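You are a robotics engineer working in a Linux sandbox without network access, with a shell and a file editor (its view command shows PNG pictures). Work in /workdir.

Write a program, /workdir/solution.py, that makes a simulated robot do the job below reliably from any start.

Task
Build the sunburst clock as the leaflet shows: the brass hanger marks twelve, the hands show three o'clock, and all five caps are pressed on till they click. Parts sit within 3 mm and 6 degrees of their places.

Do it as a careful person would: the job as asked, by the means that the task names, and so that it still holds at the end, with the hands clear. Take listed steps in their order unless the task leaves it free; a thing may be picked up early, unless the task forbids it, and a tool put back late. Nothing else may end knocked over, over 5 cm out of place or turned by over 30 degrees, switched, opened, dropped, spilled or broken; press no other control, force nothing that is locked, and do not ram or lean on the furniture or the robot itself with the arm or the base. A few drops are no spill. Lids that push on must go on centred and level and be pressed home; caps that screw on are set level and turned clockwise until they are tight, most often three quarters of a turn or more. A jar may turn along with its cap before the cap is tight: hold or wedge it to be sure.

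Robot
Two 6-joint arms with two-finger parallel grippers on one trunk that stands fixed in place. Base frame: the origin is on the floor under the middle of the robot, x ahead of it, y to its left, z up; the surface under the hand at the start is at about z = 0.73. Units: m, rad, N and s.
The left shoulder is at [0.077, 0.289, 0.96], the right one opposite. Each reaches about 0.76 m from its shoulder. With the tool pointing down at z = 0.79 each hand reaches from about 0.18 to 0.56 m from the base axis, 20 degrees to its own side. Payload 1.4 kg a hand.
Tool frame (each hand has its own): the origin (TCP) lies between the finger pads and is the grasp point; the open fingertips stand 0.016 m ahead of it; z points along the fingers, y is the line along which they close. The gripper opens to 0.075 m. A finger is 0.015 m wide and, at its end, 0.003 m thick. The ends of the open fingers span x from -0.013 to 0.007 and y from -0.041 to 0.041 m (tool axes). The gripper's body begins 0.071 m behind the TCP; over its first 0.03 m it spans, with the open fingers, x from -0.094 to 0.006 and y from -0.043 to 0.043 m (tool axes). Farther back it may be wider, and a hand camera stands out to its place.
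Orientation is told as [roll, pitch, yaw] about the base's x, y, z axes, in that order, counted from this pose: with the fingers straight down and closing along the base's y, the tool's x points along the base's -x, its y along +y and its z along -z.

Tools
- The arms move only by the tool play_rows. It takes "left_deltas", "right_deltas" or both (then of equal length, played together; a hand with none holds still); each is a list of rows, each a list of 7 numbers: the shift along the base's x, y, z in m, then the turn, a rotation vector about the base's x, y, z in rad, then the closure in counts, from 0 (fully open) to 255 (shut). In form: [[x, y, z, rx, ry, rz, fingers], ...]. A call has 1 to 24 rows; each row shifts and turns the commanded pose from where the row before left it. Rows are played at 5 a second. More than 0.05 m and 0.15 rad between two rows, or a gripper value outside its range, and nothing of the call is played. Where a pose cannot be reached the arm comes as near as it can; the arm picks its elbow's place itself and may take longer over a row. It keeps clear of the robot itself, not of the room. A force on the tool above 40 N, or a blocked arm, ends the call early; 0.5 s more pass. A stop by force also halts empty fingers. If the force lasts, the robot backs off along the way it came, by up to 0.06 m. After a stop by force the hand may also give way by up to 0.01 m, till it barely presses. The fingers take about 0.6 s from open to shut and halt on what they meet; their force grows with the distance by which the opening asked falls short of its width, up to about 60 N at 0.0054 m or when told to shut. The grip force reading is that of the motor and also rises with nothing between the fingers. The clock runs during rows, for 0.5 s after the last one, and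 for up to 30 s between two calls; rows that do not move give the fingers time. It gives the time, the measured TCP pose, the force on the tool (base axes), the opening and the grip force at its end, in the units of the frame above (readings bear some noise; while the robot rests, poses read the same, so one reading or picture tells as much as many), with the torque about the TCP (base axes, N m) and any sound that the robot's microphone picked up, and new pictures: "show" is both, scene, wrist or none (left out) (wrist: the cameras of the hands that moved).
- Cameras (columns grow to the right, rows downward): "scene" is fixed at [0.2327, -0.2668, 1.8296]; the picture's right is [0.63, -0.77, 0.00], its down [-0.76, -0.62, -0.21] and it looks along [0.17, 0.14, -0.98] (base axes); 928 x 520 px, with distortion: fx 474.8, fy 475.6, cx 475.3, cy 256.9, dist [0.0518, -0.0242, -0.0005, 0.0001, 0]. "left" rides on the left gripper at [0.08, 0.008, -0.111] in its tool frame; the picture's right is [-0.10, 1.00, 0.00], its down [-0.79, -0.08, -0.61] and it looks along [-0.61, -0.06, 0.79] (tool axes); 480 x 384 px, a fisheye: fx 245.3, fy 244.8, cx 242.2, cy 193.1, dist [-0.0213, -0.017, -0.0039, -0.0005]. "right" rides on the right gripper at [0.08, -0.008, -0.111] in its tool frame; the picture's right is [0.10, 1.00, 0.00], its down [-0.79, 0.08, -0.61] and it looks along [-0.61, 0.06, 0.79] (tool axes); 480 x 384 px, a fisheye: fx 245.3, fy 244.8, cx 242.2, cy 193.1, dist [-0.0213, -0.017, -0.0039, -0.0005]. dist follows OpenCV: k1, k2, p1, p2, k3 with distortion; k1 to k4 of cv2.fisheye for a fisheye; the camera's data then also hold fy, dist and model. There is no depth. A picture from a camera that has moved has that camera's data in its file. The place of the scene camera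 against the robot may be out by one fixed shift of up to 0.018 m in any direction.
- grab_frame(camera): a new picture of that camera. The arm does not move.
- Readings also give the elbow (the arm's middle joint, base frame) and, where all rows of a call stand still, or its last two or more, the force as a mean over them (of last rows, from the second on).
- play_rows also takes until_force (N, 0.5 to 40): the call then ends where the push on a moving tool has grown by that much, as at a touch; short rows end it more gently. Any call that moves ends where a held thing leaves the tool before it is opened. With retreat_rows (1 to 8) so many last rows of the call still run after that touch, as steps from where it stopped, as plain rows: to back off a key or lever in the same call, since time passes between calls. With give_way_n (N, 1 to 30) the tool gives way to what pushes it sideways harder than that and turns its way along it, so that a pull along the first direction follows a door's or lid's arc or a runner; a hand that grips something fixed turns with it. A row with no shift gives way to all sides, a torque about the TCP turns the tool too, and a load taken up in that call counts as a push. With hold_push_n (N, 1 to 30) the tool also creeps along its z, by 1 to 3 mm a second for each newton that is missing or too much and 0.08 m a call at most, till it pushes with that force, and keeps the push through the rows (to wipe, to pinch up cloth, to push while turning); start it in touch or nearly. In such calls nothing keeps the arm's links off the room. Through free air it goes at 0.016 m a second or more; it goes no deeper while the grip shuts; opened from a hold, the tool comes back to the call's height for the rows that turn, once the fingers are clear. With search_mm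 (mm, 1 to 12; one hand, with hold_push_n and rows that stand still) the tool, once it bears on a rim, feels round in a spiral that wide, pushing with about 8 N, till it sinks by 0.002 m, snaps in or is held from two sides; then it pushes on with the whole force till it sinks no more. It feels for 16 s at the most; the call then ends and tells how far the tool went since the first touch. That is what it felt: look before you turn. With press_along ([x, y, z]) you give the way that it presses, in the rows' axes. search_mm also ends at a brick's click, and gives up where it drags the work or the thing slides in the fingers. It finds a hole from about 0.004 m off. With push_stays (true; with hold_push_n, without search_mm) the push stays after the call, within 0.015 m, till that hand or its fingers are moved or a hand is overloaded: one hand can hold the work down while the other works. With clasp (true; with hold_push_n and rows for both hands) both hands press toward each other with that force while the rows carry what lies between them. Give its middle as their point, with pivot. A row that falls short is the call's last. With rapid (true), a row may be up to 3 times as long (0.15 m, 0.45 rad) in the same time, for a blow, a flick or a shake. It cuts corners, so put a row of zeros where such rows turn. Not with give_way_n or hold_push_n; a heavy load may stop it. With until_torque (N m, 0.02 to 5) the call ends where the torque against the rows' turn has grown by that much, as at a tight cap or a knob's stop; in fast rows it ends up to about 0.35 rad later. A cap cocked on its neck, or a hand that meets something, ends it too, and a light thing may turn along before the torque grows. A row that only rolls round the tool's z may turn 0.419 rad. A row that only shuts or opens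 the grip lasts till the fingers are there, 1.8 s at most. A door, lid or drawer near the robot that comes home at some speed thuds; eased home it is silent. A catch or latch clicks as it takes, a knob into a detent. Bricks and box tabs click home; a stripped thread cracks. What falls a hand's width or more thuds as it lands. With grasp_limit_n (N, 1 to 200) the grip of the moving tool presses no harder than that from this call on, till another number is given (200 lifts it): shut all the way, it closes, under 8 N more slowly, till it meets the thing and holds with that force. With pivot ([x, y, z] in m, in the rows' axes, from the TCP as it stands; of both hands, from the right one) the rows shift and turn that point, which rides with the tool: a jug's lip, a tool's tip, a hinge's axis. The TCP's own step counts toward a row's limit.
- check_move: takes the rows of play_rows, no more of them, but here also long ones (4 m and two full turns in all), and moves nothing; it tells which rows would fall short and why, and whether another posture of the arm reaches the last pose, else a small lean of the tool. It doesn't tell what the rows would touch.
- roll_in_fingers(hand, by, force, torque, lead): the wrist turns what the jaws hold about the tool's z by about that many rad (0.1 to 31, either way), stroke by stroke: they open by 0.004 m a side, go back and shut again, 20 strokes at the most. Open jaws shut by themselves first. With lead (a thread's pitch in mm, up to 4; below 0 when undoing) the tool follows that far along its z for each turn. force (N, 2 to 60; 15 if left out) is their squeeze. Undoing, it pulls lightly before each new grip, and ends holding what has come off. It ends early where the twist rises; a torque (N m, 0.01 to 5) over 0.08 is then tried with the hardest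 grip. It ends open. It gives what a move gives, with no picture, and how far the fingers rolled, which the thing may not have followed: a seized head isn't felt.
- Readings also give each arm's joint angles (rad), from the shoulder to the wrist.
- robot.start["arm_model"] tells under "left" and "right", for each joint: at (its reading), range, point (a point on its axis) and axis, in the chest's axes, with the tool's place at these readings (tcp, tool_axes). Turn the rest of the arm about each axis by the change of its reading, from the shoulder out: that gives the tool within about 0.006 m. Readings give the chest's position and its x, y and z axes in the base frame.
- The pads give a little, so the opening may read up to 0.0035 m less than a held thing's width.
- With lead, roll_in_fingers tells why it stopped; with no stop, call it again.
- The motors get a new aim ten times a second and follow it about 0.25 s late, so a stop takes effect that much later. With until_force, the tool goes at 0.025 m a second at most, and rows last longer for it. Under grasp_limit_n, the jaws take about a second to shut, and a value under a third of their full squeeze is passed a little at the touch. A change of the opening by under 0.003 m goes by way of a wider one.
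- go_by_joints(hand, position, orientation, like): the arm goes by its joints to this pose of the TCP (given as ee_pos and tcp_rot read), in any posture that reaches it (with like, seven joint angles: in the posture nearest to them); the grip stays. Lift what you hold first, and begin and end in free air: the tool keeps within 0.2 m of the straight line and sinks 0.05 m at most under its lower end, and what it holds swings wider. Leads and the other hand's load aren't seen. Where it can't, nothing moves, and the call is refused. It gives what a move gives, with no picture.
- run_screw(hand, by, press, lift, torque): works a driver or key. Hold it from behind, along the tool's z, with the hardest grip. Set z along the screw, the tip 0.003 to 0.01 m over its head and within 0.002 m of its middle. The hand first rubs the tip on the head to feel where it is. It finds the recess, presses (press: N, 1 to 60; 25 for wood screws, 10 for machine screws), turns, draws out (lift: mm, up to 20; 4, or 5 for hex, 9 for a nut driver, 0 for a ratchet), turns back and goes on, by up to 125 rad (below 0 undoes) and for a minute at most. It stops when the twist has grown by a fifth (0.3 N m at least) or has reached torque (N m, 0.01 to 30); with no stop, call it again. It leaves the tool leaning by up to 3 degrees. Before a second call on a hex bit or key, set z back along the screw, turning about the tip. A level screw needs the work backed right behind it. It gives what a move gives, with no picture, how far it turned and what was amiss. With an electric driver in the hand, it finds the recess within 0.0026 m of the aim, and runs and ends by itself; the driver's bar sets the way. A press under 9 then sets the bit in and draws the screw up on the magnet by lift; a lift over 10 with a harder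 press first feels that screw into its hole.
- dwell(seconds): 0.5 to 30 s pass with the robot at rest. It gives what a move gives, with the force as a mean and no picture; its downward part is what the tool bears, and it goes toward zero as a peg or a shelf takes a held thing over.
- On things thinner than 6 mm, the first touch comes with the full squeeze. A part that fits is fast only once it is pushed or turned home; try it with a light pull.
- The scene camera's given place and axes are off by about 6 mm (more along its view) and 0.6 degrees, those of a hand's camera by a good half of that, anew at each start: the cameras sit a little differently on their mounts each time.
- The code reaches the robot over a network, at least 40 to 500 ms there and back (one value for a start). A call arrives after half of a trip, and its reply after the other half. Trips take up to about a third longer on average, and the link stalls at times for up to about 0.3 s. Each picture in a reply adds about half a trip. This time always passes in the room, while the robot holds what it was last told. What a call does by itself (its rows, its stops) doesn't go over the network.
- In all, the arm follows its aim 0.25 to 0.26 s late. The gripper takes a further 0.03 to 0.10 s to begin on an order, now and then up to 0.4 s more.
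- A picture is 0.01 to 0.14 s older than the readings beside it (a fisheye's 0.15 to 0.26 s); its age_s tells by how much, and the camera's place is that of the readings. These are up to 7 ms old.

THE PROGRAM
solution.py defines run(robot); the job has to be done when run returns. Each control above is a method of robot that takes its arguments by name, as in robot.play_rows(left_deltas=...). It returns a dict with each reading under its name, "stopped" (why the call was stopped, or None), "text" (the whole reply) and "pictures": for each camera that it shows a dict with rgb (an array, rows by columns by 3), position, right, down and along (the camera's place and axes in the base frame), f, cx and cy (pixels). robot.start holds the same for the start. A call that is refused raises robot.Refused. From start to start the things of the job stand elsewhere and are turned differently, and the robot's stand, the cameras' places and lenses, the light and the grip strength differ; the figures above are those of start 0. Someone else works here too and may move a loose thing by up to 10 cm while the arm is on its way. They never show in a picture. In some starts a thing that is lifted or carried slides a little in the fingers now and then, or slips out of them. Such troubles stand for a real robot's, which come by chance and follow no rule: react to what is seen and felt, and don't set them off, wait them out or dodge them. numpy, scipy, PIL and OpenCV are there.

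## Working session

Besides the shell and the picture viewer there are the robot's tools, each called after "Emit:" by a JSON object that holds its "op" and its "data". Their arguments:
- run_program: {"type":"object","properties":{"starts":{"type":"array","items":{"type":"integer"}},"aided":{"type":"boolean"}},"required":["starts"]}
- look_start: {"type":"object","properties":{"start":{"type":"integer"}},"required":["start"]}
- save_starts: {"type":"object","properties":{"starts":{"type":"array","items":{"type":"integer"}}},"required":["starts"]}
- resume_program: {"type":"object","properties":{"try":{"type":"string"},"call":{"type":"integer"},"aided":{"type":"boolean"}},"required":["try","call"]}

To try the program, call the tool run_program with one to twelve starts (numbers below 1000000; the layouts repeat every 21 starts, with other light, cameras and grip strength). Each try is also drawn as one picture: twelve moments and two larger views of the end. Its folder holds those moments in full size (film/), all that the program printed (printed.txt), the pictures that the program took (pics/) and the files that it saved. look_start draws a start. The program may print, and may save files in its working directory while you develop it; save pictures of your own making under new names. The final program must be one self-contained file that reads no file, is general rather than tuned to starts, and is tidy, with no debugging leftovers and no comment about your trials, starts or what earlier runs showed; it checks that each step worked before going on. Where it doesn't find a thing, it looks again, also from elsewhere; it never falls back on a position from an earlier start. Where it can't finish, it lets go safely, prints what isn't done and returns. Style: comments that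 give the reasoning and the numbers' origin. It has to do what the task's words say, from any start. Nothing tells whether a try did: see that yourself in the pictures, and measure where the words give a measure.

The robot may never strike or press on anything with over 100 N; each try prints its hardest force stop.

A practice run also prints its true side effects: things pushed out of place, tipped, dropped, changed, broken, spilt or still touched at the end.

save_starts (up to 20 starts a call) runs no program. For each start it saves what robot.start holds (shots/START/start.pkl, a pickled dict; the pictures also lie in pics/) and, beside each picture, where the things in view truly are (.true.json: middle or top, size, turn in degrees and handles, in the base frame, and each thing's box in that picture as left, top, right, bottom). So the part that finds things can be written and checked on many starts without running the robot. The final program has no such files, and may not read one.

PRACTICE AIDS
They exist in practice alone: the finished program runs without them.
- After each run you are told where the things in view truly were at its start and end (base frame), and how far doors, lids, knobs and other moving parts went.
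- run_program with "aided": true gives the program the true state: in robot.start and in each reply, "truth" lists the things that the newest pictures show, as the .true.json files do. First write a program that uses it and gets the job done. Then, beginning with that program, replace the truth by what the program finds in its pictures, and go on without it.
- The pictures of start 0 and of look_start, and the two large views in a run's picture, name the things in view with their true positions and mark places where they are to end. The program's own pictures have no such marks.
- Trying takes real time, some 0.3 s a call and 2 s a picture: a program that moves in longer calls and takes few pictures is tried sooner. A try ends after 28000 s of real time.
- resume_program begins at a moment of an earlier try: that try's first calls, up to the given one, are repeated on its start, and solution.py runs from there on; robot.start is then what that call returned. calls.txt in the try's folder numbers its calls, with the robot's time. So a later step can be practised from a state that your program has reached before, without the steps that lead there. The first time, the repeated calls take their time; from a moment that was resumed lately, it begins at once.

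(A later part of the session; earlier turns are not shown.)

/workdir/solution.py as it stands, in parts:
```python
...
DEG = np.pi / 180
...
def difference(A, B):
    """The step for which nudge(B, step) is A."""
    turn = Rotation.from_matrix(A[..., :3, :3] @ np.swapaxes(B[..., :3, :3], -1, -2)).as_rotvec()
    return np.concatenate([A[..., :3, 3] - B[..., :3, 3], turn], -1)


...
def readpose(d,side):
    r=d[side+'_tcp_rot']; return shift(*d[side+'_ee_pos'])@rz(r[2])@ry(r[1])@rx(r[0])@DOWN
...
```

```bash
cd /workdir; cat exp/e3.py; cat exp/vis0.py; cat exp/lib0.py; cat exp/mont.py
```

```text
import pickle
LOG=[]
def readpose(d,side):
    r=d[side+'_tcp_rot']; return shift(*d[side+'_ee_pos'])@rz(r[2])@ry(r[1])@rx(r[0])@DOWN
class A:
    def __init__(s,robot,side):
        s.r=robot;s.side=side;s.k=Chain(robot.start,side);s.cmd=readpose(robot.start,side);s.q=s.k.joints(s.cmd);s.grip=0
    def play(s,poses,tag,**kw):
        rows=[]
        for T in poses: rows.append(difference(T,s.cmd).tolist()+[s.grip]); s.cmd=T
        while rows:
            d=s.r.play_rows(**{s.side+'_deltas':rows[:24]},**(kw if len(rows)<=24 else {})); rows=rows[24:]
        s.took(d,tag); return d
    def took(s,d,tag):
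        s.M=readpose(d,s.side); s.q=s.k.joints(s.M); LOG.append(dict(side=s.side,tag=tag,cmd=s.cmd,d=d,q=s.q,qc=s.k.joints(s.cmd)))
    def go(s,q,tag,hold=2,**kw):
        q0=s.k.joints(s.cmd)
        for n in range(1,200):
            P=s.k.pose(q0+np.linspace(0,1,n+1)[:,None]*(q-q0)); D=difference(P[1:],P[:-1])
            if norm(D[:,:3]).max()<.045 and norm(D[:,3:]).max()<.145: break
        return s.play(list(P[1:])+[P[-1]]*hold,tag,**kw)
    def to(s,T,tag,**k):
        q=s.k.joints(T); assert s.k.margin(q)>0,(tag,q); return s.go(q,tag,**k)
def run(robot):
    R=A(robot,'right');L=A(robot,'left')
    DB=np.array([.25,.8,.5,.35,.3,.4])*DEG
    rng=np.random.default_rng(1)
    for yaw in (0,-30,30,65,-60):
        L.to(shift(.245,.445,1.0-.03)@rz((23+yaw)*DEG)@DOWN,'side',show='scene')
    L.grip=255
    L.to(shift(.245,.445,1.0-.03)@rz((23-60)*DEG)@DOWN,'side',show='scene',hold=4)
    L.to(shift(.36,.25,.95)@rz(75*DEG)@DOWN,'cam',show='scene')
    for P in (shift(.50,-.19,.84)@ry(-15*DEG)@DOWN,shift(.44,-.27,.84)@rz(70*DEG)@DOWN):
        R.to(shift(z=.03)@P,'up'); R.to(P,'down')
        for i in range(8):
            T=shift(*(rng.normal(size=3)*[.0015,.0015,.002]))@P; qt=R.k.joints(T)
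            for it in range(4):
                e=qt-R.q; qc=R.k.joints(R.cmd)
                s=np.sign(e); move=np.abs(e)>np.array([.02,.05,.05,.03,.03,.1])*DEG
                lead=np.maximum((qc-R.q)*s,0.8*DB)
                R.go(np.where(move,qt+s*np.minimum(lead,1.6*DB),R.q+np.clip(qc-R.q,-.4*DB,.4*DB)),'fine',hold=1); LOG[-1]['qt']=qt; LOG[-1]['T']=T; LOG[-1]['it']=it
        for i in range(6):
            R.to(shift(z=.02)@P,'ilc up',hold=0); R.to(P,'ilc down',hold=1)
    P=shift(.40,-.33,.80)@DOWN
    R.grip=255; R.to(shift(z=.03)@P,'over'); R.to(P,'over')
    d=R.play([shift(z=-.005*i)@P for i in range(1,13)],'touch',until_force=5); print(d['text'].split('right_ee_pos')[0][:300],'|',d['stopped'],R.M[:3,3],d['right_ft_force'])
    R.cmd=R.M.copy()
    for i in range(2): d=R.play([R.cmd]*2,'still'); print(R.M[:3,3],d['right_ft_force'])
    P=R.cmd.copy()
    for z in (.05,.025,.05,.025): d=R.play([shift(z=(z+R.cmd[2,3]-P[2,3])/2)@P,shift(z=z)@P]+[shift(z=z)@P]*2,'updown'); print(z,np.round(difference(R.M,R.cmd)[:3]*1e3,1),d['right_ft_force'])
    P=shift(.40,-.33,.83)@DOWN
    t=d['clock']; d=robot.go_by_joints(hand='right',position=[.4,-.33,.83],orientation=[0,0,0]); R.cmd=P; R.took(d,'gbj'); print('gbj',d['clock']-t,np.round(difference(R.M,R.cmd)[:3]*1e3,1))
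    for z in (.025,0,.025,0): d=R.play([shift(z=z)@P]*3,'updown'); print(z,np.round(difference(R.M,R.cmd)[:3]*1e3,1),d['right_ft_force'])
    pickle.dump(LOG,open('log.pkl','wb'))
from lib0 import *
def inv(T): return pose(T[:3,:3].T,-T[:3,:3].T@T[:3,3])
def app(T,X): return X@T[:3,:3].T+T[:3,3]
def circle(r,n,c=(0,0)):
    a=np.arange(n)*2*np.pi/n; return np.stack([c[0]+r*np.cos(a),c[1]+r*np.sin(a)],1)
def prism(poly,z0,z1,counts,hollow=False,bottom=True,top=True,nv=2,g=0):
    "rows: X(3) t(3) na(3) nb(3) rule group. rule 0: any face visible, 1: silhouette only"
    poly=np.asarray(poly,float); nxt=np.roll(poly,-1,0); d=nxt-poly; d/=np.linalg.norm(d,axis=1)[:,None]
    n=np.stack([d[:,1],-d[:,0]],1)*(-1 if hollow else 1); rows=[]
    counts=np.broadcast_to(counts,len(poly))
    for i in range(len(poly)):
        for f in (np.arange(counts[i])+.5)/max(1,counts[i]):
            p=poly[i]+f*(nxt[i]-poly[i])
            if top: rows.append([*p,z1,*d[i],0,*n[i],0,0,0,1,0,g])
            if bottom: rows.append([*p,z0,*d[i],0,*n[i],0,0,0,-1,0,g+1])
        if not hollow:
            for f in (np.arange(nv)+.5)/max(nv,1):
                rows.append([*poly[i],z0+(.15+.7*f)*(z1-z0),0,0,1,*n[i],0,*n[i-1],0,1,g+2])
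    return np.array(rows)
def ring(r,z0,z1,n,c=(0,0),**k): return prism(circle(r/np.cos(np.pi/n),n,c),z0,z1,1,**k)
def visible(E,cam):
    v=cam-E[:,:3]; a=(v*E[:,6:9]).sum(1)>0; b=(v*E[:,9:12]).sum(1)>0
    return np.where(E[:,12]>0,a!=b,a|b)
class View:
    def __init__(s,pic,mask=None):
        s.pic=pic; s.img=cv2.GaussianBlur(pic['rgb'].astype(np.float32),(0,0),0.6); s.T=cam_pose(pic)
        h,w=s.img.shape[:2]; yy,xx=np.mgrid[:h,:w]
        s.free=(np.hypot(xx-pic['cx'],yy-pic['cy'])<238)&(xx>3)&(yy>3)&(xx<w-4)&(yy<h-4)
        if mask is not None: s.free&=~mask
    def ok(s,uv):
        h,w=s.free.shape; i=np.clip(np.round(uv).astype(int),0,[w-1,h-1]); return s.free[i[:,1],i[:,0]]
    def peaks(s,uv,n,reach):
        t=np.arange(-reach-1,reach+1.01,.5); tg=np.stack([-n[:,1],n[:,0]],1); prof=0
        for o in (-1,0,1):
            m=((uv+o*tg)[:,None]+t[None,:,None]*n[:,None]).astype(np.float32)
            prof=prof+cv2.remap(s.img,m[...,0],m[...,1],cv2.INTER_CUBIC,borderMode=cv2.BORDER_REPLICATE)/3
        g=np.linalg.norm(prof[:,2:]-prof[:,:-2],axis=2)
        a,b,c=g[:,:-2],g[:,1:-1],g[:,2:]; pk=(b>a)&(b>=c)
        pos=t[2:-2]+.5*np.where(pk,(a-c)/np.minimum(2*(a+c-2*b),-1e-6),0)
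        return pos,pk*b*b/(b*b+15.**2)
def samples(view,E,Tco):
    idx=np.nonzero(visible(E,inv(Tco)[:3,3]))[0]; P=app(Tco,E[idx,:3]); uv=project(view.pic,P)
    tg=project(view.pic,P+1e-4*E[idx,3:6]@Tco[:3,:3].T)-uv; l=np.linalg.norm(tg,axis=1)+1e-12
    k=view.ok(uv)&(l*1e4*np.linalg.norm(P,axis=1)>60)
    return idx[k],P[k],uv[k],np.stack([tg[k,1],-tg[k,0]],1)/l[k,None]
def nudge(T,x): return pose(rotv(x[3:])@T[:3,:3],T[:3,3]+x[:3])
def fit(view,E,Tco,sig=(.01,.1),sched=(8,4,2.5)):
    "pose of the object in the camera frame; turns about the object's origin"
    T0=Tco; W=np.diag([sig[0]**-2]*3+[sig[1]**-2]*3)
    for reach in sched:
        idx,P,uv,n=samples(view,E,Tco)
        if len(idx)<8: return Tco,None
        pos,wt=view.peaks(uv,n,reach)
        G=np.stack([((project(view.pic,P+1e-5*e)-uv)*n).sum(1)*1e5 for e in np.eye(3)],1)
        J=np.hstack([G,np.cross(P-Tco[:3,3],G)]); x=np.zeros(6)
        x0=np.r_[Tco[:3,3]-T0[:3,3],logr(Tco[:3,:3]@T0[:3,:3].T)]
        for sg in np.geomspace(reach/2,max(reach/5,.5),5):
            r=wt*np.exp(-.5*((pos-(J@x)[:,None])/sg)**2); S=r.sum(1); y=(r*pos).sum(1)/(S+1e-9); w=S/(S+.15)
            H=(J.T*w)@J/(2*sg*sg)
            x=np.linalg.solve(H+W,J.T@(w*y)/(2*sg*sg)-W@x0)
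        Tco=nudge(Tco,x)
    return Tco,dict(idx=idx,pt=uv+n*y[:,None],n=n,w=w,score=S.mean(),rms=np.sqrt((w*(y-J@x)**2).sum()/w.sum()),H=H)
def draw(view,items,sc=3):
    im=cv2.resize(view.pic['rgb'][:,:,::-1],None,fx=sc,fy=sc,interpolation=cv2.INTER_CUBIC)
    for E,Tco in items:
        for u in samples(view,E,Tco)[2]: cv2.circle(im,tuple(np.round(((u+.5)*sc-.5)*8).astype(int).tolist()),8,(0,255,0),-1,cv2.LINE_AA,3)
    return im
PAR=dict(Ro=.111,Ri=.1005,zr=.024,zf=.016,rp=.08,pr=.0025,zt=.038,zs=.022,hr=.014,zh=.028,ar=.0028,za=.063,
  wo=.099,wi=.0165,gap=.0005,wc=.0575,wz=.014,hx=.08,hole=.0034,mx0=-.14,mx1=.16,my0=-.405,my1=.405)
def base_model(p):
    E=[ring(p['Ro'],0,p['zr'],96,nv=0,g=0),ring(p['Ri'],p['zf'],p['zr'],96,hollow=True,g=3),ring(p['hr'],p['zf'],p['zh'],24,g=6),
       ring(p['ar'],p['zh'],p['za'],16,nv=10,bottom=False,g=9)]
    for h in range(12):
        E.append(ring(p['pr'],p['zf'],p['zt'] if h%3==0 else p['zs'],10,p['rp']*np.array([np.cos(h*np.pi/6),np.sin(h*np.pi/6)]),nv=4 if h%3==0 else 1,g=12 if h%3==0 else 15))
    return np.vstack(E)
def mat_model(p):
    return prism([(p['mx0'],p['my0']),(p['mx1'],p['my0']),(p['mx1'],p['my1']),(p['mx0'],p['my1'])],-.009,0,[25,70,25,70],bottom=False,nv=0,g=20)
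def wedge_model(p,hole=False):
    h=np.pi/12; ao=h-np.arcsin(p['gap']/p['wo']); ai=h-np.arcsin(p['gap']/p['wi'])
    poly=[(p['wi']*np.cos(ai),-p['wi']*np.sin(ai))]+[(p['wo']*np.cos(a),p['wo']*np.sin(a)) for a in np.linspace(-ao,ao,13)]+[(p['wi']*np.cos(ai),p['wi']*np.sin(ai))]
    E=prism(poly,-p['wz']/2,p['wz']/2,[20]+[1]*12+[20,3],nv=3,g=30)
    if hole: E=np.vstack([E,ring(p['hole'],0,p['wz']/2,12,(p['hx'],0),hollow=True,bottom=False,g=33)])
    E[:,0]-=p['wc']; return E
def finger_mask(pics):
    m=np.percentile(np.array([p['rgb'].max(2) for p in pics]),85,axis=0)<105
    m[:140]=False; return cv2.dilate(m.astype(np.uint8),np.ones((7,7)))>0
import numpy as np, cv2, pickle, time
from scipy.spatial.transform import Rotation as Rot
R0=np.diag([-1.,1.,-1.])
def rotv(v): return Rot.from_rotvec(np.asarray(v,float)).as_matrix()
def logr(R): return Rot.from_matrix(R).as_rotvec()
def Rz(a): return rotv([0,0,a])
def Ry(a): return rotv([0,a,0])
def Rx(a): return rotv([a,0,0])
def rpy(r): return Rz(r[2])@Ry(r[1])@Rx(r[0])@R0
def pose(R,p):
    T=np.eye(4); T[:3,:3]=R; T[:3,3]=p; return T
def cam_pose(p):
    R=np.array([p['right'],p['down'],p['along']],float).T
    u,_,vt=np.linalg.svd(R); return pose(u@vt,p['position'])
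def project(pic,Pc):
    Pc=np.atleast_2d(Pc); k=pic['dist']
    if pic['model']=='fisheye':
        r=np.hypot(Pc[:,0],Pc[:,1])+1e-12; t=np.arctan2(r,Pc[:,2]); t2=t*t
        s=t*(1+t2*(k[0]+t2*(k[1]+t2*(k[2]+t2*k[3]))))/r
        x,y=Pc[:,0]*s,Pc[:,1]*s
    else:
        a,b=Pc[:,0]/Pc[:,2],Pc[:,1]/Pc[:,2]; r2=a*a+b*b; s=1+r2*(k[0]+r2*(k[1]+r2*k[4]))
        x=a*s+2*k[2]*a*b+k[3]*(r2+2*a*a); y=b*s+k[2]*(r2+2*b*b)+2*k[3]*a*b
    return np.stack([pic['f']*x+pic['cx'],pic['fy']*y+pic['cy']],1)
def rays(pic,uv):
    uv=np.atleast_2d(np.asarray(uv,float)); k=pic['dist']
    x=(uv[:,0]-pic['cx'])/pic['f']; y=(uv[:,1]-pic['cy'])/pic['fy']
    if pic['model']=='fisheye':
        td=np.hypot(x,y)+1e-12; t=td.copy()
        for _ in range(12):
            t2=t*t; t=td/(1+t2*(k[0]+t2*(k[1]+t2*(k[2]+t2*k[3]))))
        return np.stack([x/td*np.sin(t),y/td*np.sin(t),np.cos(t)],1)
    a,b=x.copy(),y.copy()
    for _ in range(12):
        r2=a*a+b*b; s=1+r2*(k[0]+r2*(k[1]+r2*k[4]))
        a,b=(x-2*k[2]*a*b-k[3]*(r2+2*a*a))/s,(y-k[2]*(r2+2*b*b)-2*k[3]*a*b)/s
    d=np.stack([a,b,np.ones_like(a)],1); return d/np.linalg.norm(d,axis=1)[:,None]
def onplane(pic,uv,z,T=None):
    T=cam_pose(pic) if T is None else T
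    d=rays(pic,uv)@T[:3,:3].T
    return T[:3,3]+d*((z-T[2,3])/d[:,2])[:,None]
class Kin:
    def __init__(s,start,side):
        m=start['arm_model'][side]; s.J=[0,1,3,4,5,6]
        C=np.array(start['chest axes']).T; c=np.array(start['chest position'])
        s.at=np.array(m['at'])[s.J]; s.rng=np.array(m['range'])[s.J]
        s.pt=np.array(m['point'])[s.J]@C.T+c; s.ax=np.array(m['axis'])[s.J]@C.T
        s.ax/=np.linalg.norm(s.ax,axis=1)[:,None]
        u,_,vt=np.linalg.svd(C@np.array(m['tool_axes']).T)
        s.T0=pose(u@vt,C@np.array(m['tcp'])+c)
    def fk(s,q,jac=False):
        T=np.eye(4); A=[];P=[]
        for i in range(6):
            A.append(T[:3,:3]@s.ax[i]); P.append(T[:3,:3]@s.pt[i]+T[:3,3])
            R=cv2.Rodrigues(s.ax[i]*(q[i]-s.at[i]))[0]; T=T@pose(R,s.pt[i]-R@s.pt[i])
        T=T@s.T0
        if not jac: return T
        A=np.array(A);P=np.array(P)
        return T,np.vstack([np.cross(A,T[:3,3]-P).T,A.T]),A,P
    def ik(s,T,q=None):
        q=s.at.copy() if q is None else q.copy()
        for _ in range(60):
            F,J,_,_=s.fk(q,True)
            e=np.r_[T[:3,3]-F[:3,3],logr(T[:3,:3]@F[:3,:3].T)]
            if np.abs(e).max()<1e-5: break
            dq=np.linalg.solve(J.T@J+1e-4*np.eye(6),J.T@e); dq*=min(1,0.3/np.abs(dq).max())
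            q=np.clip(q+dq,s.rng[:,0],s.rng[:,1])
        return q,np.linalg.norm(e[:3]),np.linalg.norm(e[3:])
LOG=[]
class Arm:
    def __init__(s,robot,side):
        s.r=robot; s.side=side; s.last=robot.start; s.cmd=s.meas(); s.grip=0; s.kin=Kin(robot.start,side)
    def meas(s,d=None):
        d=d or s.last; return pose(rpy(d[s.side+'_tcp_rot']),d[s.side+'_ee_pos'])
    def play(s,rows,tag='',**kw):
        rows=[[float(x) for x in r] for r in rows]
        d=s.r.play_rows(**{s.side+'_deltas':rows},**kw)
        for r in rows: s.cmd=pose(rotv(r[3:6])@s.cmd[:3,:3],s.cmd[:3,3]+r[:3])
        s.last=d; s.grip=rows[-1][6]
        M=s.meas(); LOG.append(dict(side=s.side,tag=tag,cmd=s.cmd.copy(),d=d,rows=rows,kw=kw))
        print(s.side[0],tag,'t',d['clock'],'pos',M[:3,3],'err',np.round((M[:3,3]-s.cmd[:3,3])*1e3,1),np.round(np.degrees(logr(M[:3,:3]@s.cmd[:3,:3].T)),2),'F',d[s.side+'_ft_force'],'w',d[s.side+'_width'],d['stopped'] or '')
        return d
    def goto(s,T,tag='',grip=None,step=0.03,astep=0.12,hold=2,**kw):
        grip=s.grip if grip is None else grip
        dp=T[:3,3]-s.cmd[:3,3]; dr=logr(T[:3,:3]@s.cmd[:3,:3].T)
        n=int(max(1,np.ceil(np.linalg.norm(dp)/step),np.ceil(np.linalg.norm(dr)/astep)))
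        rows=[list(dp/n)+list(dr/n)+[grip]]*n+[[0]*6+[grip]]*hold
        while len(rows)>24:
            s.play(rows[:20],tag); rows=rows[20:]
        return s.play(rows,tag,**kw)
def tool(p,yaw=0,tilt=0,az=0):
    "tilt: fingers lean outward along azimuth az (deg)"
    a=np.radians(az)
    return pose(rotv(np.radians(tilt)*np.array([np.sin(a),-np.cos(a),0]))@Rz(np.radians(yaw))@R0,np.array(p,float))
def save():
    pickle.dump(LOG,open('log.pkl','wb'))
import sys,cv2,numpy as np,os
# mont.py out cols scale [crop x0,y0,x1,y1] files...
out,cols,sc=sys.argv[1],int(sys.argv[2]),float(sys.argv[3]); fs=sys.argv[4:]; crop=None
if ',' in fs[0]: crop=list(map(int,fs[0].split(','))); fs=fs[1:]
ims=[]
for f in fs:
    im=cv2.imread(f)
    if crop: im=im[crop[1]:crop[3],crop[0]:crop[2]]
    im=cv2.resize(im,None,fx=sc,fy=sc,interpolation=cv2.INTER_CUBIC)
    if ims and im.shape!=ims[0].shape: im=cv2.resize(im,ims[0].shape[1::-1])
    cv2.putText(im,os.path.basename(f)[:-4],(5,18),0,0.55,(0,255,0),1); ims.append(im)
while len(ims)%cols: ims.append(ims[0]*0)
cv2.imwrite(out,np.vstack([np.hstack(ims[i:i+cols]) for i in range(0,len(ims),cols)]))
```

Emit:
{"op": "run_program", "data": {"starts": [4]}}

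```text
start 4: the program ran to its end; ended at 165 s after 113 calls; force stops 0; side effects: none; picture: runs/006_start4/film.png
truly, at the start (base frame, m): padauk clock wedge middle [0.648, 0.117, 0.742], turned 146.0 degrees; maple clock wedge middle [0.409, -0.458, 0.746], turned -125.0 degrees; walnut clock wedge middle [0.667, -0.033, 0.737], turned 89.0 degrees; padauk clock wedge middle [0.676, -0.478, 0.737], turned -49.0 degrees; maple clock wedge middle [0.464, -0.014, 0.746], turned -15.0 degrees; walnut clock wedge middle [0.273, -0.527, 0.737], turned 59.0 degrees; padauk clock wedge middle [0.317, 0.068, 0.746], turned 17.0 degrees; maple clock wedge middle [0.267, -0.358, 0.737], turned -79.0 degrees; walnut clock wedge middle [0.297, 0.208, 0.74], turned -64.0 degrees; padauk clock wedge middle [0.415, -0.627, 0.742], turned 69.0 degrees; maple clock wedge middle [0.483, 0.072, 0.746], turned 0.0 degrees; walnut clock wedge middle [0.483, -0.368, 0.746], turned 180.0 degrees; clock rosette middle [0.65, -0.145, 0.735], turned -172.0 degrees; short hour hand middle [0.565, -0.418, 0.75], turned -90.0 degrees; long minute hand middle [0.597, -0.518, 0.75], turned -90.0 degrees; brass clock cap middle [0.379, 0.223, 0.736], turned 131.0 degrees
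truly, at the end (base frame, m): padauk clock wedge middle [0.648, 0.117, 0.742], turned 146.0 degrees; maple clock wedge middle [0.409, -0.458, 0.746], turned -125.0 degrees; walnut clock wedge middle [0.667, -0.033, 0.737], turned 89.0 degrees; padauk clock wedge middle [0.676, -0.478, 0.737], turned -49.0 degrees; maple clock wedge middle [0.464, -0.014, 0.746], turned -15.0 degrees; walnut clock wedge middle [0.273, -0.527, 0.737], turned 59.0 degrees; padauk clock wedge middle [0.317, 0.068, 0.746], turned 17.0 degrees; maple clock wedge middle [0.267, -0.358, 0.737], turned -79.0 degrees; walnut clock wedge middle [0.297, 0.208, 0.74], turned -64.0 degrees; padauk clock wedge middle [0.415, -0.627, 0.742], turned 69.0 degrees; maple clock wedge middle [0.483, 0.072, 0.746], turned 0.0 degrees; walnut clock wedge middle [0.483, -0.368, 0.746], turned 180.0 degrees; clock rosette middle [0.65, -0.145, 0.735], turned -172.0 degrees; short hour hand middle [0.565, -0.418, 0.75], turned -90.0 degrees; long minute hand middle [0.597, -0.518, 0.75], turned -90.0 degrees; brass clock cap middle [0.379, 0.223, 0.736], turned 131.0 degrees
clock: 148.2
left_ee_pos: [0.359, 0.2498, 0.9509]
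left_tcp_rot: [-0.003, 0.003, 1.304]
left_ft_force: [0.6, 1.1, -0.1]
left_torque: [-0.01, 0.01, 0.02]
left_width: 0.0
left_grasp_force: 35.4
left_joint angles: [0.023, 0.152, 0.0, 1.778, 1.21, 1.567, 1.326]
left_elbow: [0.1201, 0.2991, 1.2211]
 | stopped in row 12 (right hand): the force on the tool changed by as much as was asked; the commanded pose now lies on the row's line, as far along as the tool got [ 0.403  -0.3292  0.7543] [0.6, 0.3, 0.9]
[ 0.4031 -0.3292  0.7543] [1.2, 0.6, 0.6]
[ 0.4031 -0.3292  0.7543] [0.3, 0.0, 0.3]
0.05 [-3.9  0.2 -5.9] [0.5, -0.4, -2.0]
0.025 [ 2.8 -0.3  6.3] [-0.8, 0.4, 2.2]
0.05 [-6.1  0.6 -6.9] [0.2, -0.1, -2.5]
0.025 [3.1 0.2 5.1] [-0.2, -0.3, 2.3]
gbj 1.1999999999999886 [-2.8  0.8 -6.8]
0.025 [-1.9  0.6 -6. ] [-1.2, 0.8, -1.6]
0 [4.  0.3 6.9] [-0.6, -0.3, 1.8]
0.025 [-3.2  0.8 -7. ] [0.1, 0.5, -1.7]
0 [ 3.9 -0.5  7.9] [0.4, -0.2, 1.8]
```

```bash
cd /workdir; ls runs/006_start4 runs/006_start4/pics; cat > /tmp/a.py <<'E'
import pickle,numpy as np,sys
sys.path.insert(0,'.')
from solution import *
np.set_printoptions(precision=2,suppress=True,linewidth=170)
L=pickle.load(open('runs/006_start4/log.pkl','rb'))
for e in L:
    if e['tag']=='fine':
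        M=readpose(e['d'],'right')
        print(e['it'],'err mm',difference(M,e['T'])[:3]*1e3,'q err',(e['q']-e['qt'])/DEG,'lead',(e['qc']-e['q'])/DEG,e['d']['clock'])
    elif e['tag'].startswith('ilc'):
        M=readpose(e['d'],'right')
        print(e['tag'],difference(M,e['cmd'])[:3]*1e3,(e['qc']-e['q'])/DEG,e['d']['clock'])
E
python3 /tmp/a.py
```

```text
runs/006_start4:
calls.txt
film
film.png
log.pkl
pics
printed.txt
solution.py

runs/006_start4/pics:
000_left.json
000_left.png
000_right.json
000_right.png
000_scene.json
000_scene.png
001_scene.json
001_scene.png
002_scene.json
002_scene.png
003_scene.json
003_scene.png
004_scene.json
004_scene.png
005_scene.json
005_scene.png
006_scene.json
006_scene.png
007_scene.json
007_scene.png
0 err mm [-1.12 -0.73 -1.76] q err [-0.02 -0.04  0.48 -0.31  0.08 -0.02] lead [-0.09  0.68  0.32 -0.25  0.35  0.34] 28.5
1 err mm [ 0.48  1.77 -0.06] q err [ 0.21  0.1  -0.14 -0.07  0.05  0.09] lead [-0.01  0.18 -0.26  0.35 -0.29  0.06] 29.8
2 err mm [ 0.18 -0.23 -0.16] q err [-0.11 -0.02  0.08 -0.12 -0.21  0.05] lead [-0.09 -0.62  0.32  0.47 -0.09  0.09] 31.0
3 err mm [-0.42  0.77  0.74] q err [ 0.18  0.05 -0.27  0.39  0.23  0.13] lead [ 0.02 -0.39 -0.13  0.09  0.01  0.02] 32.3
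0 err mm [ 2.15 -0.36  0.21] q err [-0.08  0.56 -1.02  0.58  0.07 -0.07] lead [-0.12 -1.2   1.42 -0.86 -0.31  0.12] 33.5
1 err mm [ 0.05  0.94 -0.89] q err [ 0.13  0.35 -0.41  0.31  0.09  0.15] lead [ 0.07 -1.55  1.21 -0.87 -0.4  -0.09] 34.8
2 err mm [ 0.05 -0.56  0.11] q err [-0.07 -0.04  0.04 -0.01  0.01  0.04] lead [-0.13 -1.24  0.76 -0.55 -0.41 -0.36] 36.0
3 err mm [-0.25  0.94 -0.29] q err [ 0.12  0.01  0.05 -0.07  0.01  0.01] lead [ 0.08 -0.37  0.18 -0.08 -0.11 -0.13] 37.3
0 err mm [-1.29 -0.67 -0.73] q err [-0.01 -0.15  0.42 -0.14  0.11  0.11] lead [-0.19  0.79 -0.82  0.42 -0.19 -0.43] 38.5
1 err mm [1.91 0.93 0.27] q err [ 0.06  0.39 -0.73  0.29  0.06  0.17] lead [-0.17  0.4  -0.07  0.13 -0.3  -0.59] 39.8
2 err mm [ 0.51 -0.27 -1.73] q err [-0.01  0.23  0.02 -0.25  0.05 -0.23] lead [-0.19 -0.87  0.38 -0.03 -0.36 -0.37] 41.1
3 err mm [-0.49 -0.07 -1.83] q err [-0.01  0.22  0.04 -0.04 -0.03  0.11] lead [-0.09 -1.09  0.17  0.32 -0.33  0.21] 42.3
0 err mm [-0.54 -0.34 -0.49] q err [-0.03 -0.01  0.12 -0.    0.02  0.19] lead [-0.17 -0.3  -0.52  0.32 -0.14 -0.51] 43.6
1 err mm [1.66 1.26 2.51] q err [ 0.13 -0.01 -0.56  0.28  0.07 -0.  ] lead [ 0.07 -0.29  0.04 -0.14 -0.17 -0.51] 44.8
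2 err mm [-1.04 -0.24 -0.99] q err [ 0.03 -0.05  0.32 -0.14  0.07 -0.07] lead [-0.23 -0.25  0.08 -0.14 -0.31 -0.09] 46.1
3 err mm [-1.04 -0.54 -1.29] q err [-0.08  0.02  0.26 -0.09 -0.13 -0.06] lead [-0.16  0.62 -0.66  0.37 -0.18 -0.1 ] 47.4
0 err mm [-1.6   0.74 -2.24] q err [ 0.17  0.19  0.17 -0.01  0.07 -0.03] lead [ 0.03 -0.83  0.23 -0.27  0.17 -0.14] 48.6
1 err mm [ 0.2  -0.56 -0.64] q err [-0.12  0.13 -0.07  0.02 -0.14 -0.01] lead [-0.08 -0.96 -0.33 -0.17 -0.1  -0.17] 49.9
2 err mm [ 0.    0.44 -0.04] q err [ 0.13 -0.1   0.19 -0.23  0.2  -0.05] lead [ 0.07 -0.86  0.21  0.11  0.04 -0.12] 51.1
3 err mm [ 0.9  -0.56  0.76] q err [-0.09  0.1  -0.36  0.25  0.01  0.02] lead [-0.11  0.54 -0.04  0.03 -0.25 -0.18] 52.4
0 err mm [0.6  0.84 0.38] q err [ 0.09  0.09 -0.24  0.08  0.01 -0.03] lead [ 0.11  0.55 -0.16  0.2  -0.12 -0.09] 53.7
1 err mm [ 1.7  -0.36  1.08] q err [-0.11 -0.02 -0.2  -0.1  -0.04 -0.01] lead [-0.09 -0.62  0.6  -0.18 -0.07 -0.1 ] 54.9
2 err mm [-0.1   1.24  0.28] q err [ 0.2  -0.01 -0.04  0.01  0.12 -0.03] lead [-0.   -0.33  0.64  0.27  0.12 -0.09] 56.2
3 err mm [-0.1  -0.46  0.28] q err [-0.05 -0.08  0.07 -0.   -0.01 -0.05] lead [-0.15 -0.25  0.09  0.16 -0.23 -0.07] 57.5
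0 err mm [ 1.17  1.49 -0.72] q err [ 0.14  0.48 -0.67  0.29 -0.02  0.03] lead [ 0.06 -1.12  1.07 -0.57 -0.11 -0.15] 58.7
1 err mm [ 0.47 -0.61  0.28] q err [-0.09  0.04 -0.14  0.09  0.01  0.02] lead [-0.11 -1.16  0.94 -0.65 -0.14 -0.15] 59.9
2 err mm [-1.43  0.79 -2.22] q err [ 0.17  0.06  0.41 -0.29  0.07  0.01] lead [ 0.03 -0.34  0.39 -0.27 -0.18 -0.13] 61.2
3 err mm [-0.93 -0.91 -0.92] q err [-0.06  0.04  0.14  0.07  0.07  0.06] lead [-0.14 -0.68 -0.54  0.21 -0.31 -0.19] 62.5
0 err mm [ 0.81 -0.04  0.29] q err [-0.05 -0.04  0.01 -0.18 -0.05  0.05] lead [ 0.25  0.68 -0.55  0.46 -0.06  0.27] 63.8
1 err mm [-1.59 -0.54 -0.01] q err [-0.01  0.   -0.03  0.44  0.01  0.01] lead [ 0.27  0.28 -0.16  0.02  0.23  0.19] 65.0
2 err mm [ 0.31 -0.24  0.19] q err [-0.07 -0.1   0.14 -0.18 -0.07  0.04] lead [ 0.16  0.38 -0.33 -0.1   0.2   0.14] 66.2
3 err mm [0.21 0.16 0.09] q err [ 0.01  0.04 -0.09  0.04  0.01  0.01] lead [ 0.19  0.6  -0.31  0.24  0.23  0.16] 67.5
ilc up [-3.5 -0.4 -9.9] [-0.04 -1.08 -0.39  0.12 -0.01 -0.23] 68.6
ilc down [1.  0.7 3.7] [-0.03  0.13  0.64 -0.64  0.02 -0.24] 69.9
ilc up [ -5.5  -0.5 -10. ] [-0.11 -0.82 -0.85  0.13 -0.07 -0.2 ] 70.9
ilc down [2.8 1.8 7.1] [-0.13  0.34  1.06 -0.8  -0.03 -0.2 ] 72.1
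ilc up [-3.5 -0.4 -8.4] [-0.05 -0.88 -0.39  0.03 -0.04 -0.23] 73.2
ilc down [2.7 0.9 6.6] [-0.    0.39  0.85 -0.62  0.04 -0.13] 74.4
ilc up [-3.2 -0.4 -8.5] [-0.05 -0.9  -0.38  0.1  -0.05 -0.23] 75.5
ilc down [2.9 1.3 6.7] [-0.05  0.43  0.78 -0.5  -0.   -0.17] 76.8
ilc up [-2.8 -0.4 -8. ] [-0.02 -0.84 -0.38  0.16 -0.01 -0.2 ] 77.9
ilc down [2.9 1.  5.8] [-0.02  0.39  0.64 -0.31  0.01 -0.14] 79.1
ilc up [ -5.9  -0.3 -11.1] [-0.16 -0.76 -1.22  0.49 -0.09 -0.24] 80.2
ilc down [2.1 1.  5.8] [-0.03  0.41  0.62 -0.48  0.05 -0.16] 81.4
0 err mm [-2.43 -0.57 -1.75] q err [-0.06 -0.11  0.63 -0.24 -0.09 -0.07] lead [-0.17 -0.53  0.17 -0.32 -0.39 -0.42] 87.2
1 err mm [-1.93  0.23 -1.45] q err [ 0.1   0.01  0.37 -0.05  0.01 -0.15] lead [ 0.1   0.63 -0.77  0.33  0.23 -0.09] 88.4
2 err mm [1.77 0.53 1.85] q err [ 0.08  0.04 -0.52  0.28  0.11  0.06] lead [-0.28  0.29 -0.25  0.05  0.01  0.26] 89.9
3 err mm [ 1.27 -0.07  0.85] q err [-0.06  0.05 -0.31  0.11 -0.04  0.04] lead [-0.22  0.28  0.71 -0.39 -0.2   0.19] 91.1
0 err mm [-1.17 -0.72  0.67] q err [-0.07 -0.32  0.36 -0.04 -0.   -0.09] lead [ 0.27  0.96 -0.76  0.32  0.24  0.41] 92.3
1 err mm [ 1.53  1.48 -0.43] q err [ 0.18  0.37 -0.51  0.13 -0.   -0.01] lead [ 0.09  0.58 -0.25  0.19  0.12  0.08] 93.6
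2 err mm [ 1.93 -0.22  0.27] q err [-0.1   0.21 -0.44  0.07 -0.04 -0.11] lead [-0.1  -0.85  0.84 -0.35  0.16  0.19] 94.9
3 err mm [-1.47  0.18 -0.03] q err [ 0.07 -0.1   0.2   0.11  0.01  0.05] lead [ 0.13 -0.75  0.6  -0.46  0.23  0.27] 96.1
0 err mm [-0.78  0.07  0.76] q err [ 0.05 -0.08 -0.03  0.27  0.04  0.03] lead [-0.25  0.72 -0.37  0.01  0.09 -0.35] 97.3
1 err mm [ 0.42  0.07 -0.04] q err [-0.    0.09 -0.14  0.05 -0.   -0.02] lead [-0.25  0.63 -0.1  -0.33 -0.24 -0.11] 98.6
2 err mm [0.52 0.27 0.26] q err [ 0.05  0.01 -0.07 -0.03  0.06  0.03] lead [-0.15 -0.65  0.47 -0.29 -0.18 -0.16] 99.9
3 err mm [-1.08 -0.03 -0.14] q err [ 0.    0.07 -0.06  0.29 -0.04  0.04] lead [-0.2  -0.38  0.53 -0.01 -0.2  -0.17] 101.2
0 err mm [-1.46 -0.07 -1.53] q err [0.05 0.16 0.15 0.05 0.05 0.09] lead [ 0.15 -0.8  -0.55  0.23  0.19  0.23] 102.4
1 err mm [ 1.14 -0.07  0.07] q err [-0.13  0.04 -0.13 -0.15 -0.19  0.2 ] lead [-0.07 -0.84 -0.42 -0.13 -0.05  0.05] 103.6
2 err mm [ 0.24  0.93 -0.13] q err [ 0.17  0.13 -0.17  0.09  0.1   0.04] lead [ 0.03 -0.42  0.57  0.19  0.14 -0.36] 104.9
3 err mm [ 0.54  0.53 -0.13] q err [ 0.08  0.05 -0.05 -0.1   0.06  0.07] lead [-0.28 -0.69  0.62 -0.18 -0.3  -0.19] 106.3
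0 err mm [-1.33  1.47 -1.33] q err [0.25 0.17 0.09 0.03 0.03 0.35] lead [-0.53 -0.86  0.53 -0.31 -0.33 -0.67] 107.5
1 err mm [2.37 0.67 1.17] q err [ 0.03  0.13 -0.53  0.12 -0.04 -0.1 ] lead [-0.43 -0.99  0.13 -0.23 -0.3  -0.54] 108.8
2 err mm [2.47 0.17 1.27] q err [-0.02  0.14 -0.56  0.12  0.04  0.08] lead [-0.38 -1.13  0.96 -0.4   0.2   0.24] 110.0
3 err mm [-0.53  1.77  0.47] q err [ 0.26 -0.09  0.02  0.06  0.    0.25] lead [-0.06 -1.04  0.78 -0.46 -0.24 -0.01] 111.3
0 err mm [ 1.64 -0.16  1.67] q err [-0.04 -0.41  0.22 -0.49  0.07  0.06] lead [-0.16  1.05 -0.62  0.04 -0.19 -0.38] 112.6
1 err mm [-0.36  1.14 -2.13] q err [ 0.18  0.33  0.01 -0.13  0.01  0.11] lead [ 0.02  0.73 -0.63  0.41 -0.25 -0.21] 113.8
2 err mm [-0.16 -0.06 -0.93] q err [ 0.    0.23 -0.12  0.1   0.01 -0.01] lead [-0.2  -0.87 -0.07  0.31 -0.12 -0.31] 115.1
3 err mm [ 0.54 -0.16  0.17] q err [-0.06 -0.01 -0.04 -0.05 -0.07 -0.08] lead [-0.03 -0.85  0.44 -0.23 -0.04 -0.09] 116.4
0 err mm [-0.69  0.32  1.2 ] q err [ 0.1  -0.34  0.26 -0.02  0.06 -0.09] lead [ 0.1  -0.51 -0.05  0.3   0.18  0.41] 117.7
1 err mm [ 0.31 -0.48  1.1 ] q err [-0.08 -0.04 -0.21  0.25  0.    0.02] lead [-0.12  0.68 -0.19 -0.13 -0.24  0.05] 118.9
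2 err mm [0.31 0.02 0.2 ] q err [-0.02 -0.1   0.09 -0.15 -0.04 -0.04] lead [ 0.22  0.38  0.31 -0.13 -0.08  0.11] 120.2
3 err mm [0.21 0.32 0.1 ] q err [ 0.06 -0.04  0.05 -0.1   0.06  0.05] lead [ 0.16  0.68 -0.45  0.38  0.18  0.02] 121.4
0 err mm [-0.14  0.45 -0.49] q err [-0.07  0.1  -0.08  0.07 -0.31  0.03] lead [ 0.27  0.58 -0.36  0.06  0.07  0.29] 122.7
1 err mm [ 0.66  1.05 -0.29] q err [ 0.12  0.04 -0.01 -0.18 -0.04 -0.01] lead [ 0.15 -0.68  0.41 -0.1   0.28  0.2 ] 123.9
2 err mm [-0.04 -1.05 -1.09] q err [-0.2   0.02  0.21 -0.29 -0.1   0.01] lead [-0.   -0.3  -0.02  0.57  0.38  0.14] 125.2
3 err mm [-1.24  0.55 -0.79] q err [0.13 0.05 0.15 0.04 0.06 0.12] lead [ 0.07 -0.33 -0.55  0.52  0.32  0.03] 126.5
ilc up [-3.2 -0.6 -8.6] [-0.01 -0.85 -0.81  0.71 -0.04 -0.11] 127.6
ilc down [3.7 1.2 6.1] [-0.09  0.7   0.44 -0.04 -0.05 -0.08] 128.8
ilc up [-4.9 -0.1 -9.9] [-0.11 -0.77 -1.28  0.91 -0.   -0.1 ] 129.9
ilc down [2.2 1.  4.3] [-0.07  0.74 -0.05  0.27  0.04 -0.06] 131.1
ilc up [-4.8 -0.4 -8.9] [-0.09 -0.73 -1.11  0.68 -0.05 -0.08] 132.2
ilc down [2.3 0.8 5.5] [-0.05  0.68  0.31 -0.19 -0.   -0.04] 133.4
ilc up [-3.6 -0.5 -7.8] [-0.06 -0.84 -0.66  0.39 -0.08 -0.05] 134.5
ilc down [4.7 0.7 7.3] [ 0.    0.71  0.73 -0.21 -0.06 -0.1 ] 135.7
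ilc up [-2.9 -0.2 -7.8] [-0.04 -0.82 -0.66  0.55  0.01 -0.03] 136.8
ilc down [4.4 1.6 7. ] [-0.11  0.64  0.76 -0.28  0.   -0.1 ] 138.0
ilc up [-3.   0.1 -7.4] [-0.11 -0.81 -0.59  0.44 -0.04 -0.1 ] 139.1
ilc down [4.7 1.2 7.8] [-0.05  0.66  0.93 -0.46  0.   -0.04] 140.3
```

```bash
cd /workdir; python3 exp/mont.py view/m.png 2 1 runs/006_start4/pics/00[1-6]_scene.png
```

```text
(no output)
```

View /workdir/view/m.png

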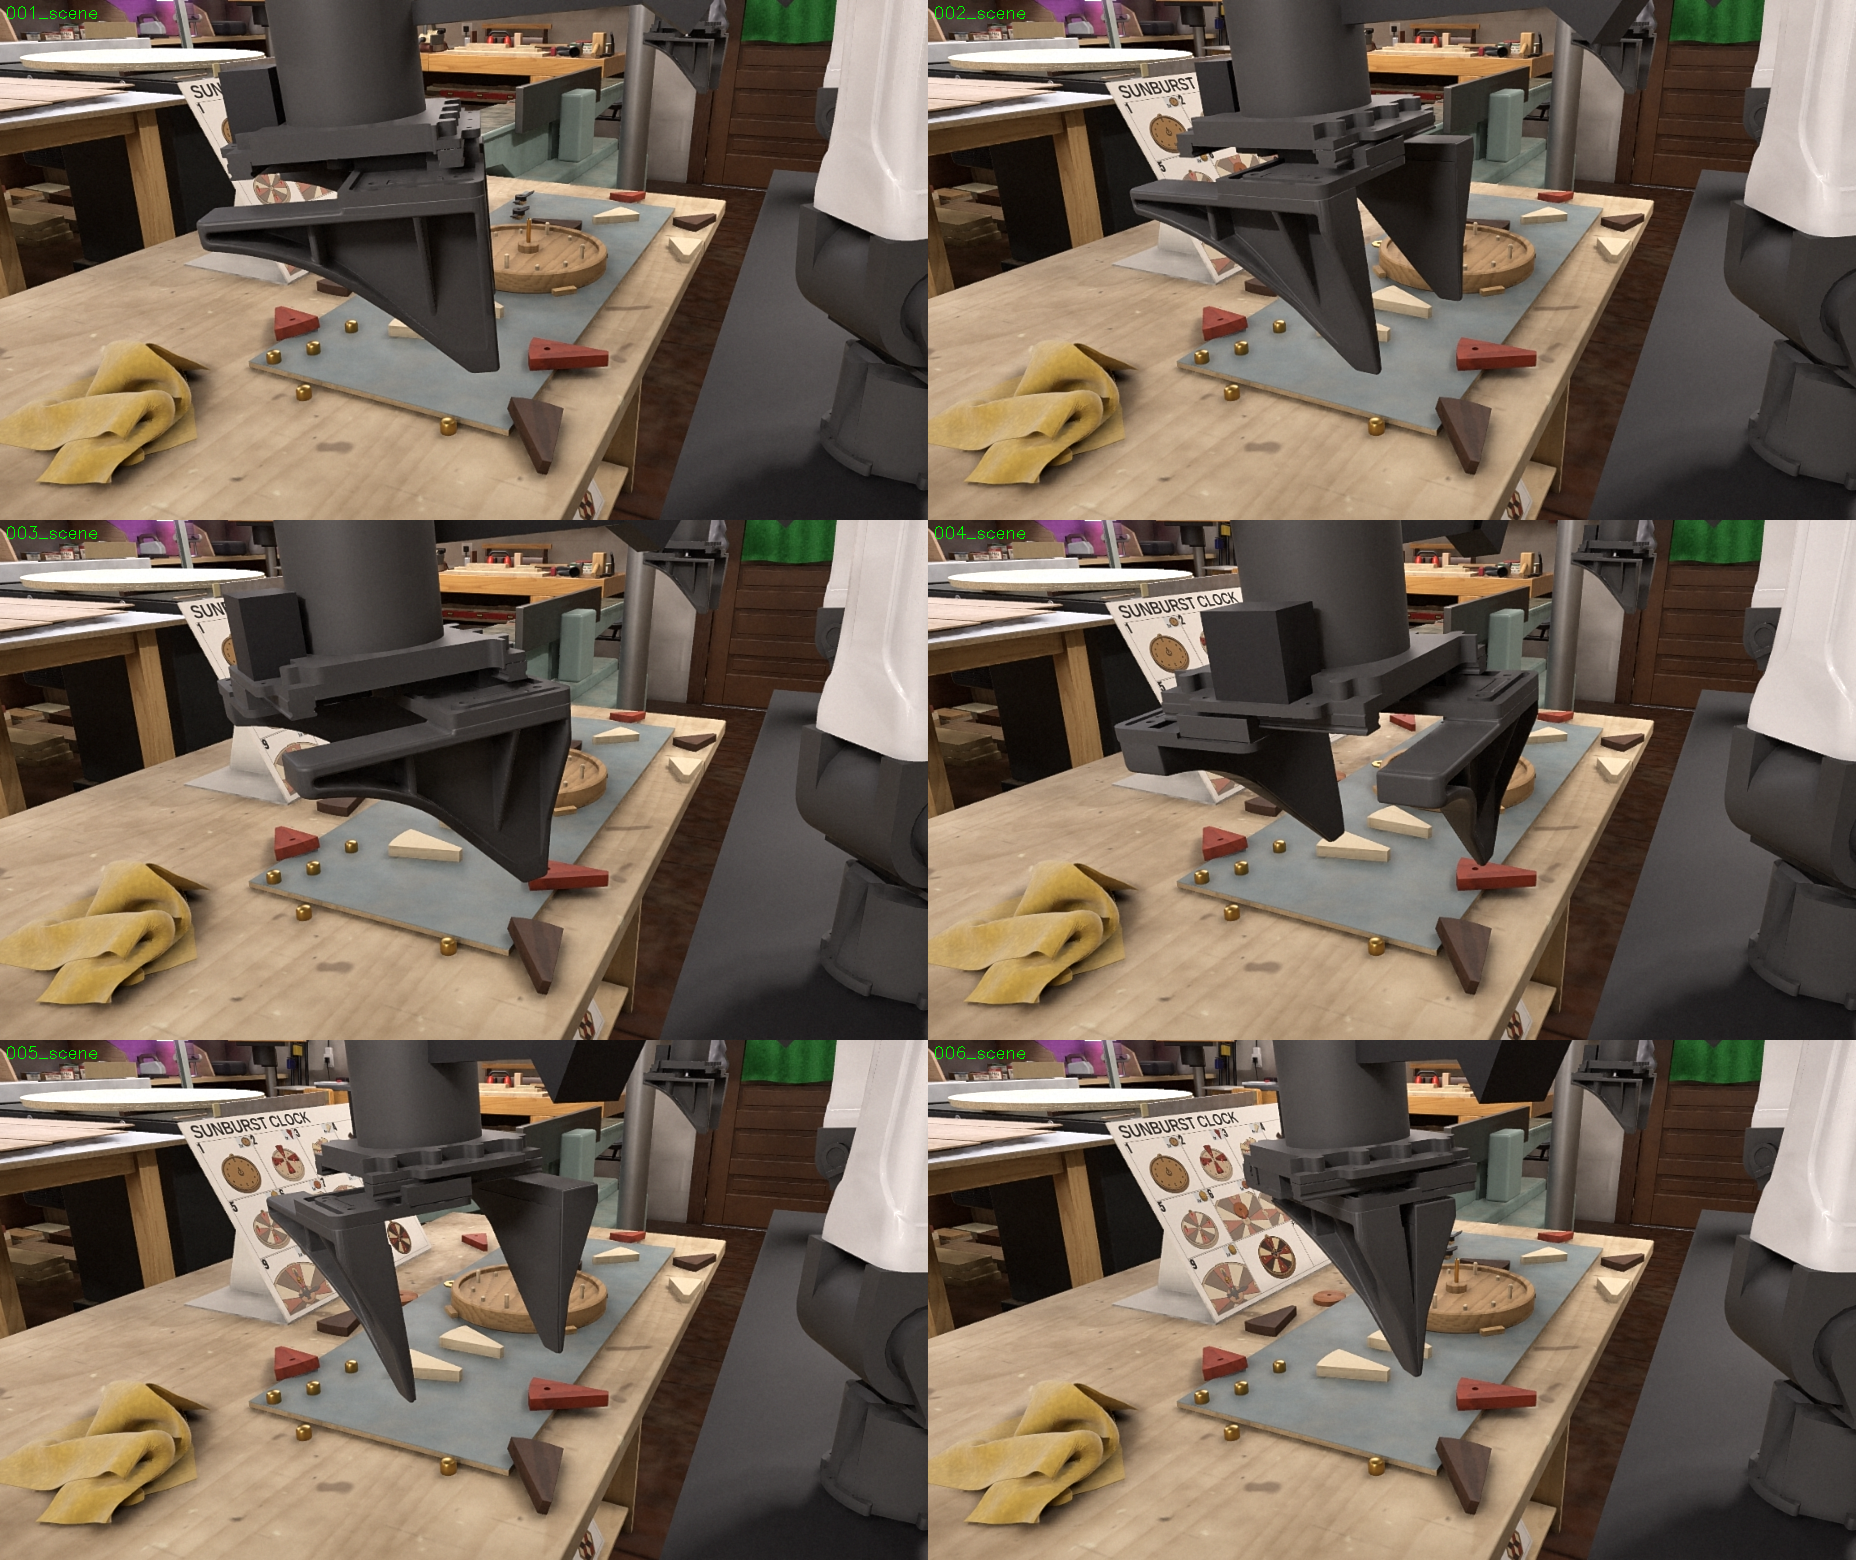

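```bash
cd /workdir; python3 exp/mont.py view/m.png 2 2.2 190,60,620,400 runs/006_start4/pics/00[1456]_scene.png; python3 - <<'E'
import pickle,cv2,numpy as np
L=pickle.load(open('runs/005_start1/log.pkl','rb'))
print([(e['side'][0],e['tag'],list(e['d']['pictures'])) for e in L if e['d']['pictures']])
ims=[e['d']['pictures'][e['side']]['rgb'][:,:,::-1] for e in L if e['tag'].startswith('open') and e['d']['pictures']]
ims=[cv2.resize(i[130:,:],None,fx=2,fy=2,interpolation=cv2.INTER_CUBIC) for i in ims]
ims=[np.clip(255*(i/255.)**.6,0,255).astype(np.uint8) for i in ims]
while len(ims)%2: ims.append(ims[0]*0)
cv2.imwrite('view/m2.png',np.vstack([np.hstack(ims[i:i+2]) for i in range(0,min(6,len(ims)),2)]))
E
```

```text
[('r', 'cal', ['right']), ('r', 'cal', ['right']), ('r', 'cal', ['right']), ('r', 'cal', ['right']), ('r', 'cal', ['right']), ('r', 'cal', ['right']), ('r', 'cal', ['right']), ('r', 'cal', ['right']), ('r', 'cal', ['right']), ('r', 'cal', ['right']), ('r', 'cal', ['right']), ('r', 'cal', ['right']), ('r', 'cal', ['right']), ('r', 'cal', ['right']), ('r', 'cal', ['right']), ('r', 'cal', ['right']), ('r', 'cal', ['right']), ('r', 'cal', ['right']), ('r', 'cal', ['right']), ('r', 'cal', ['right']), ('r', 'cal', ['right']), ('r', 'cal', ['right']), ('r', 'cal', ['right']), ('r', 'cal', ['right']), ('r', 'cal', ['right']), ('r', 'open0', ['right']), ('r', 'open64', ['right']), ('r', 'open128', ['right']), ('r', 'open192', ['right']), ('r', 'open255', ['right']), ('l', 'cal', ['left']), ('l', 'cal', ['left']), ('l', 'cal', ['left']), ('l', 'cal', ['left']), ('l', 'cal', ['left']), ('l', 'cal', ['left']), ('l', 'cal', ['left']), ('l', 'cal', ['left']), ('l', 'cal', ['left']), ('l', 'cal', ['left']), ('l', 'cal', ['left']), ('l', 'cal', ['left']), ('l', 'cal', ['left']),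 ('l', 'cal', ['left']), ('l', 'cal', ['left']), ('l', 'cal', ['left'])]
```

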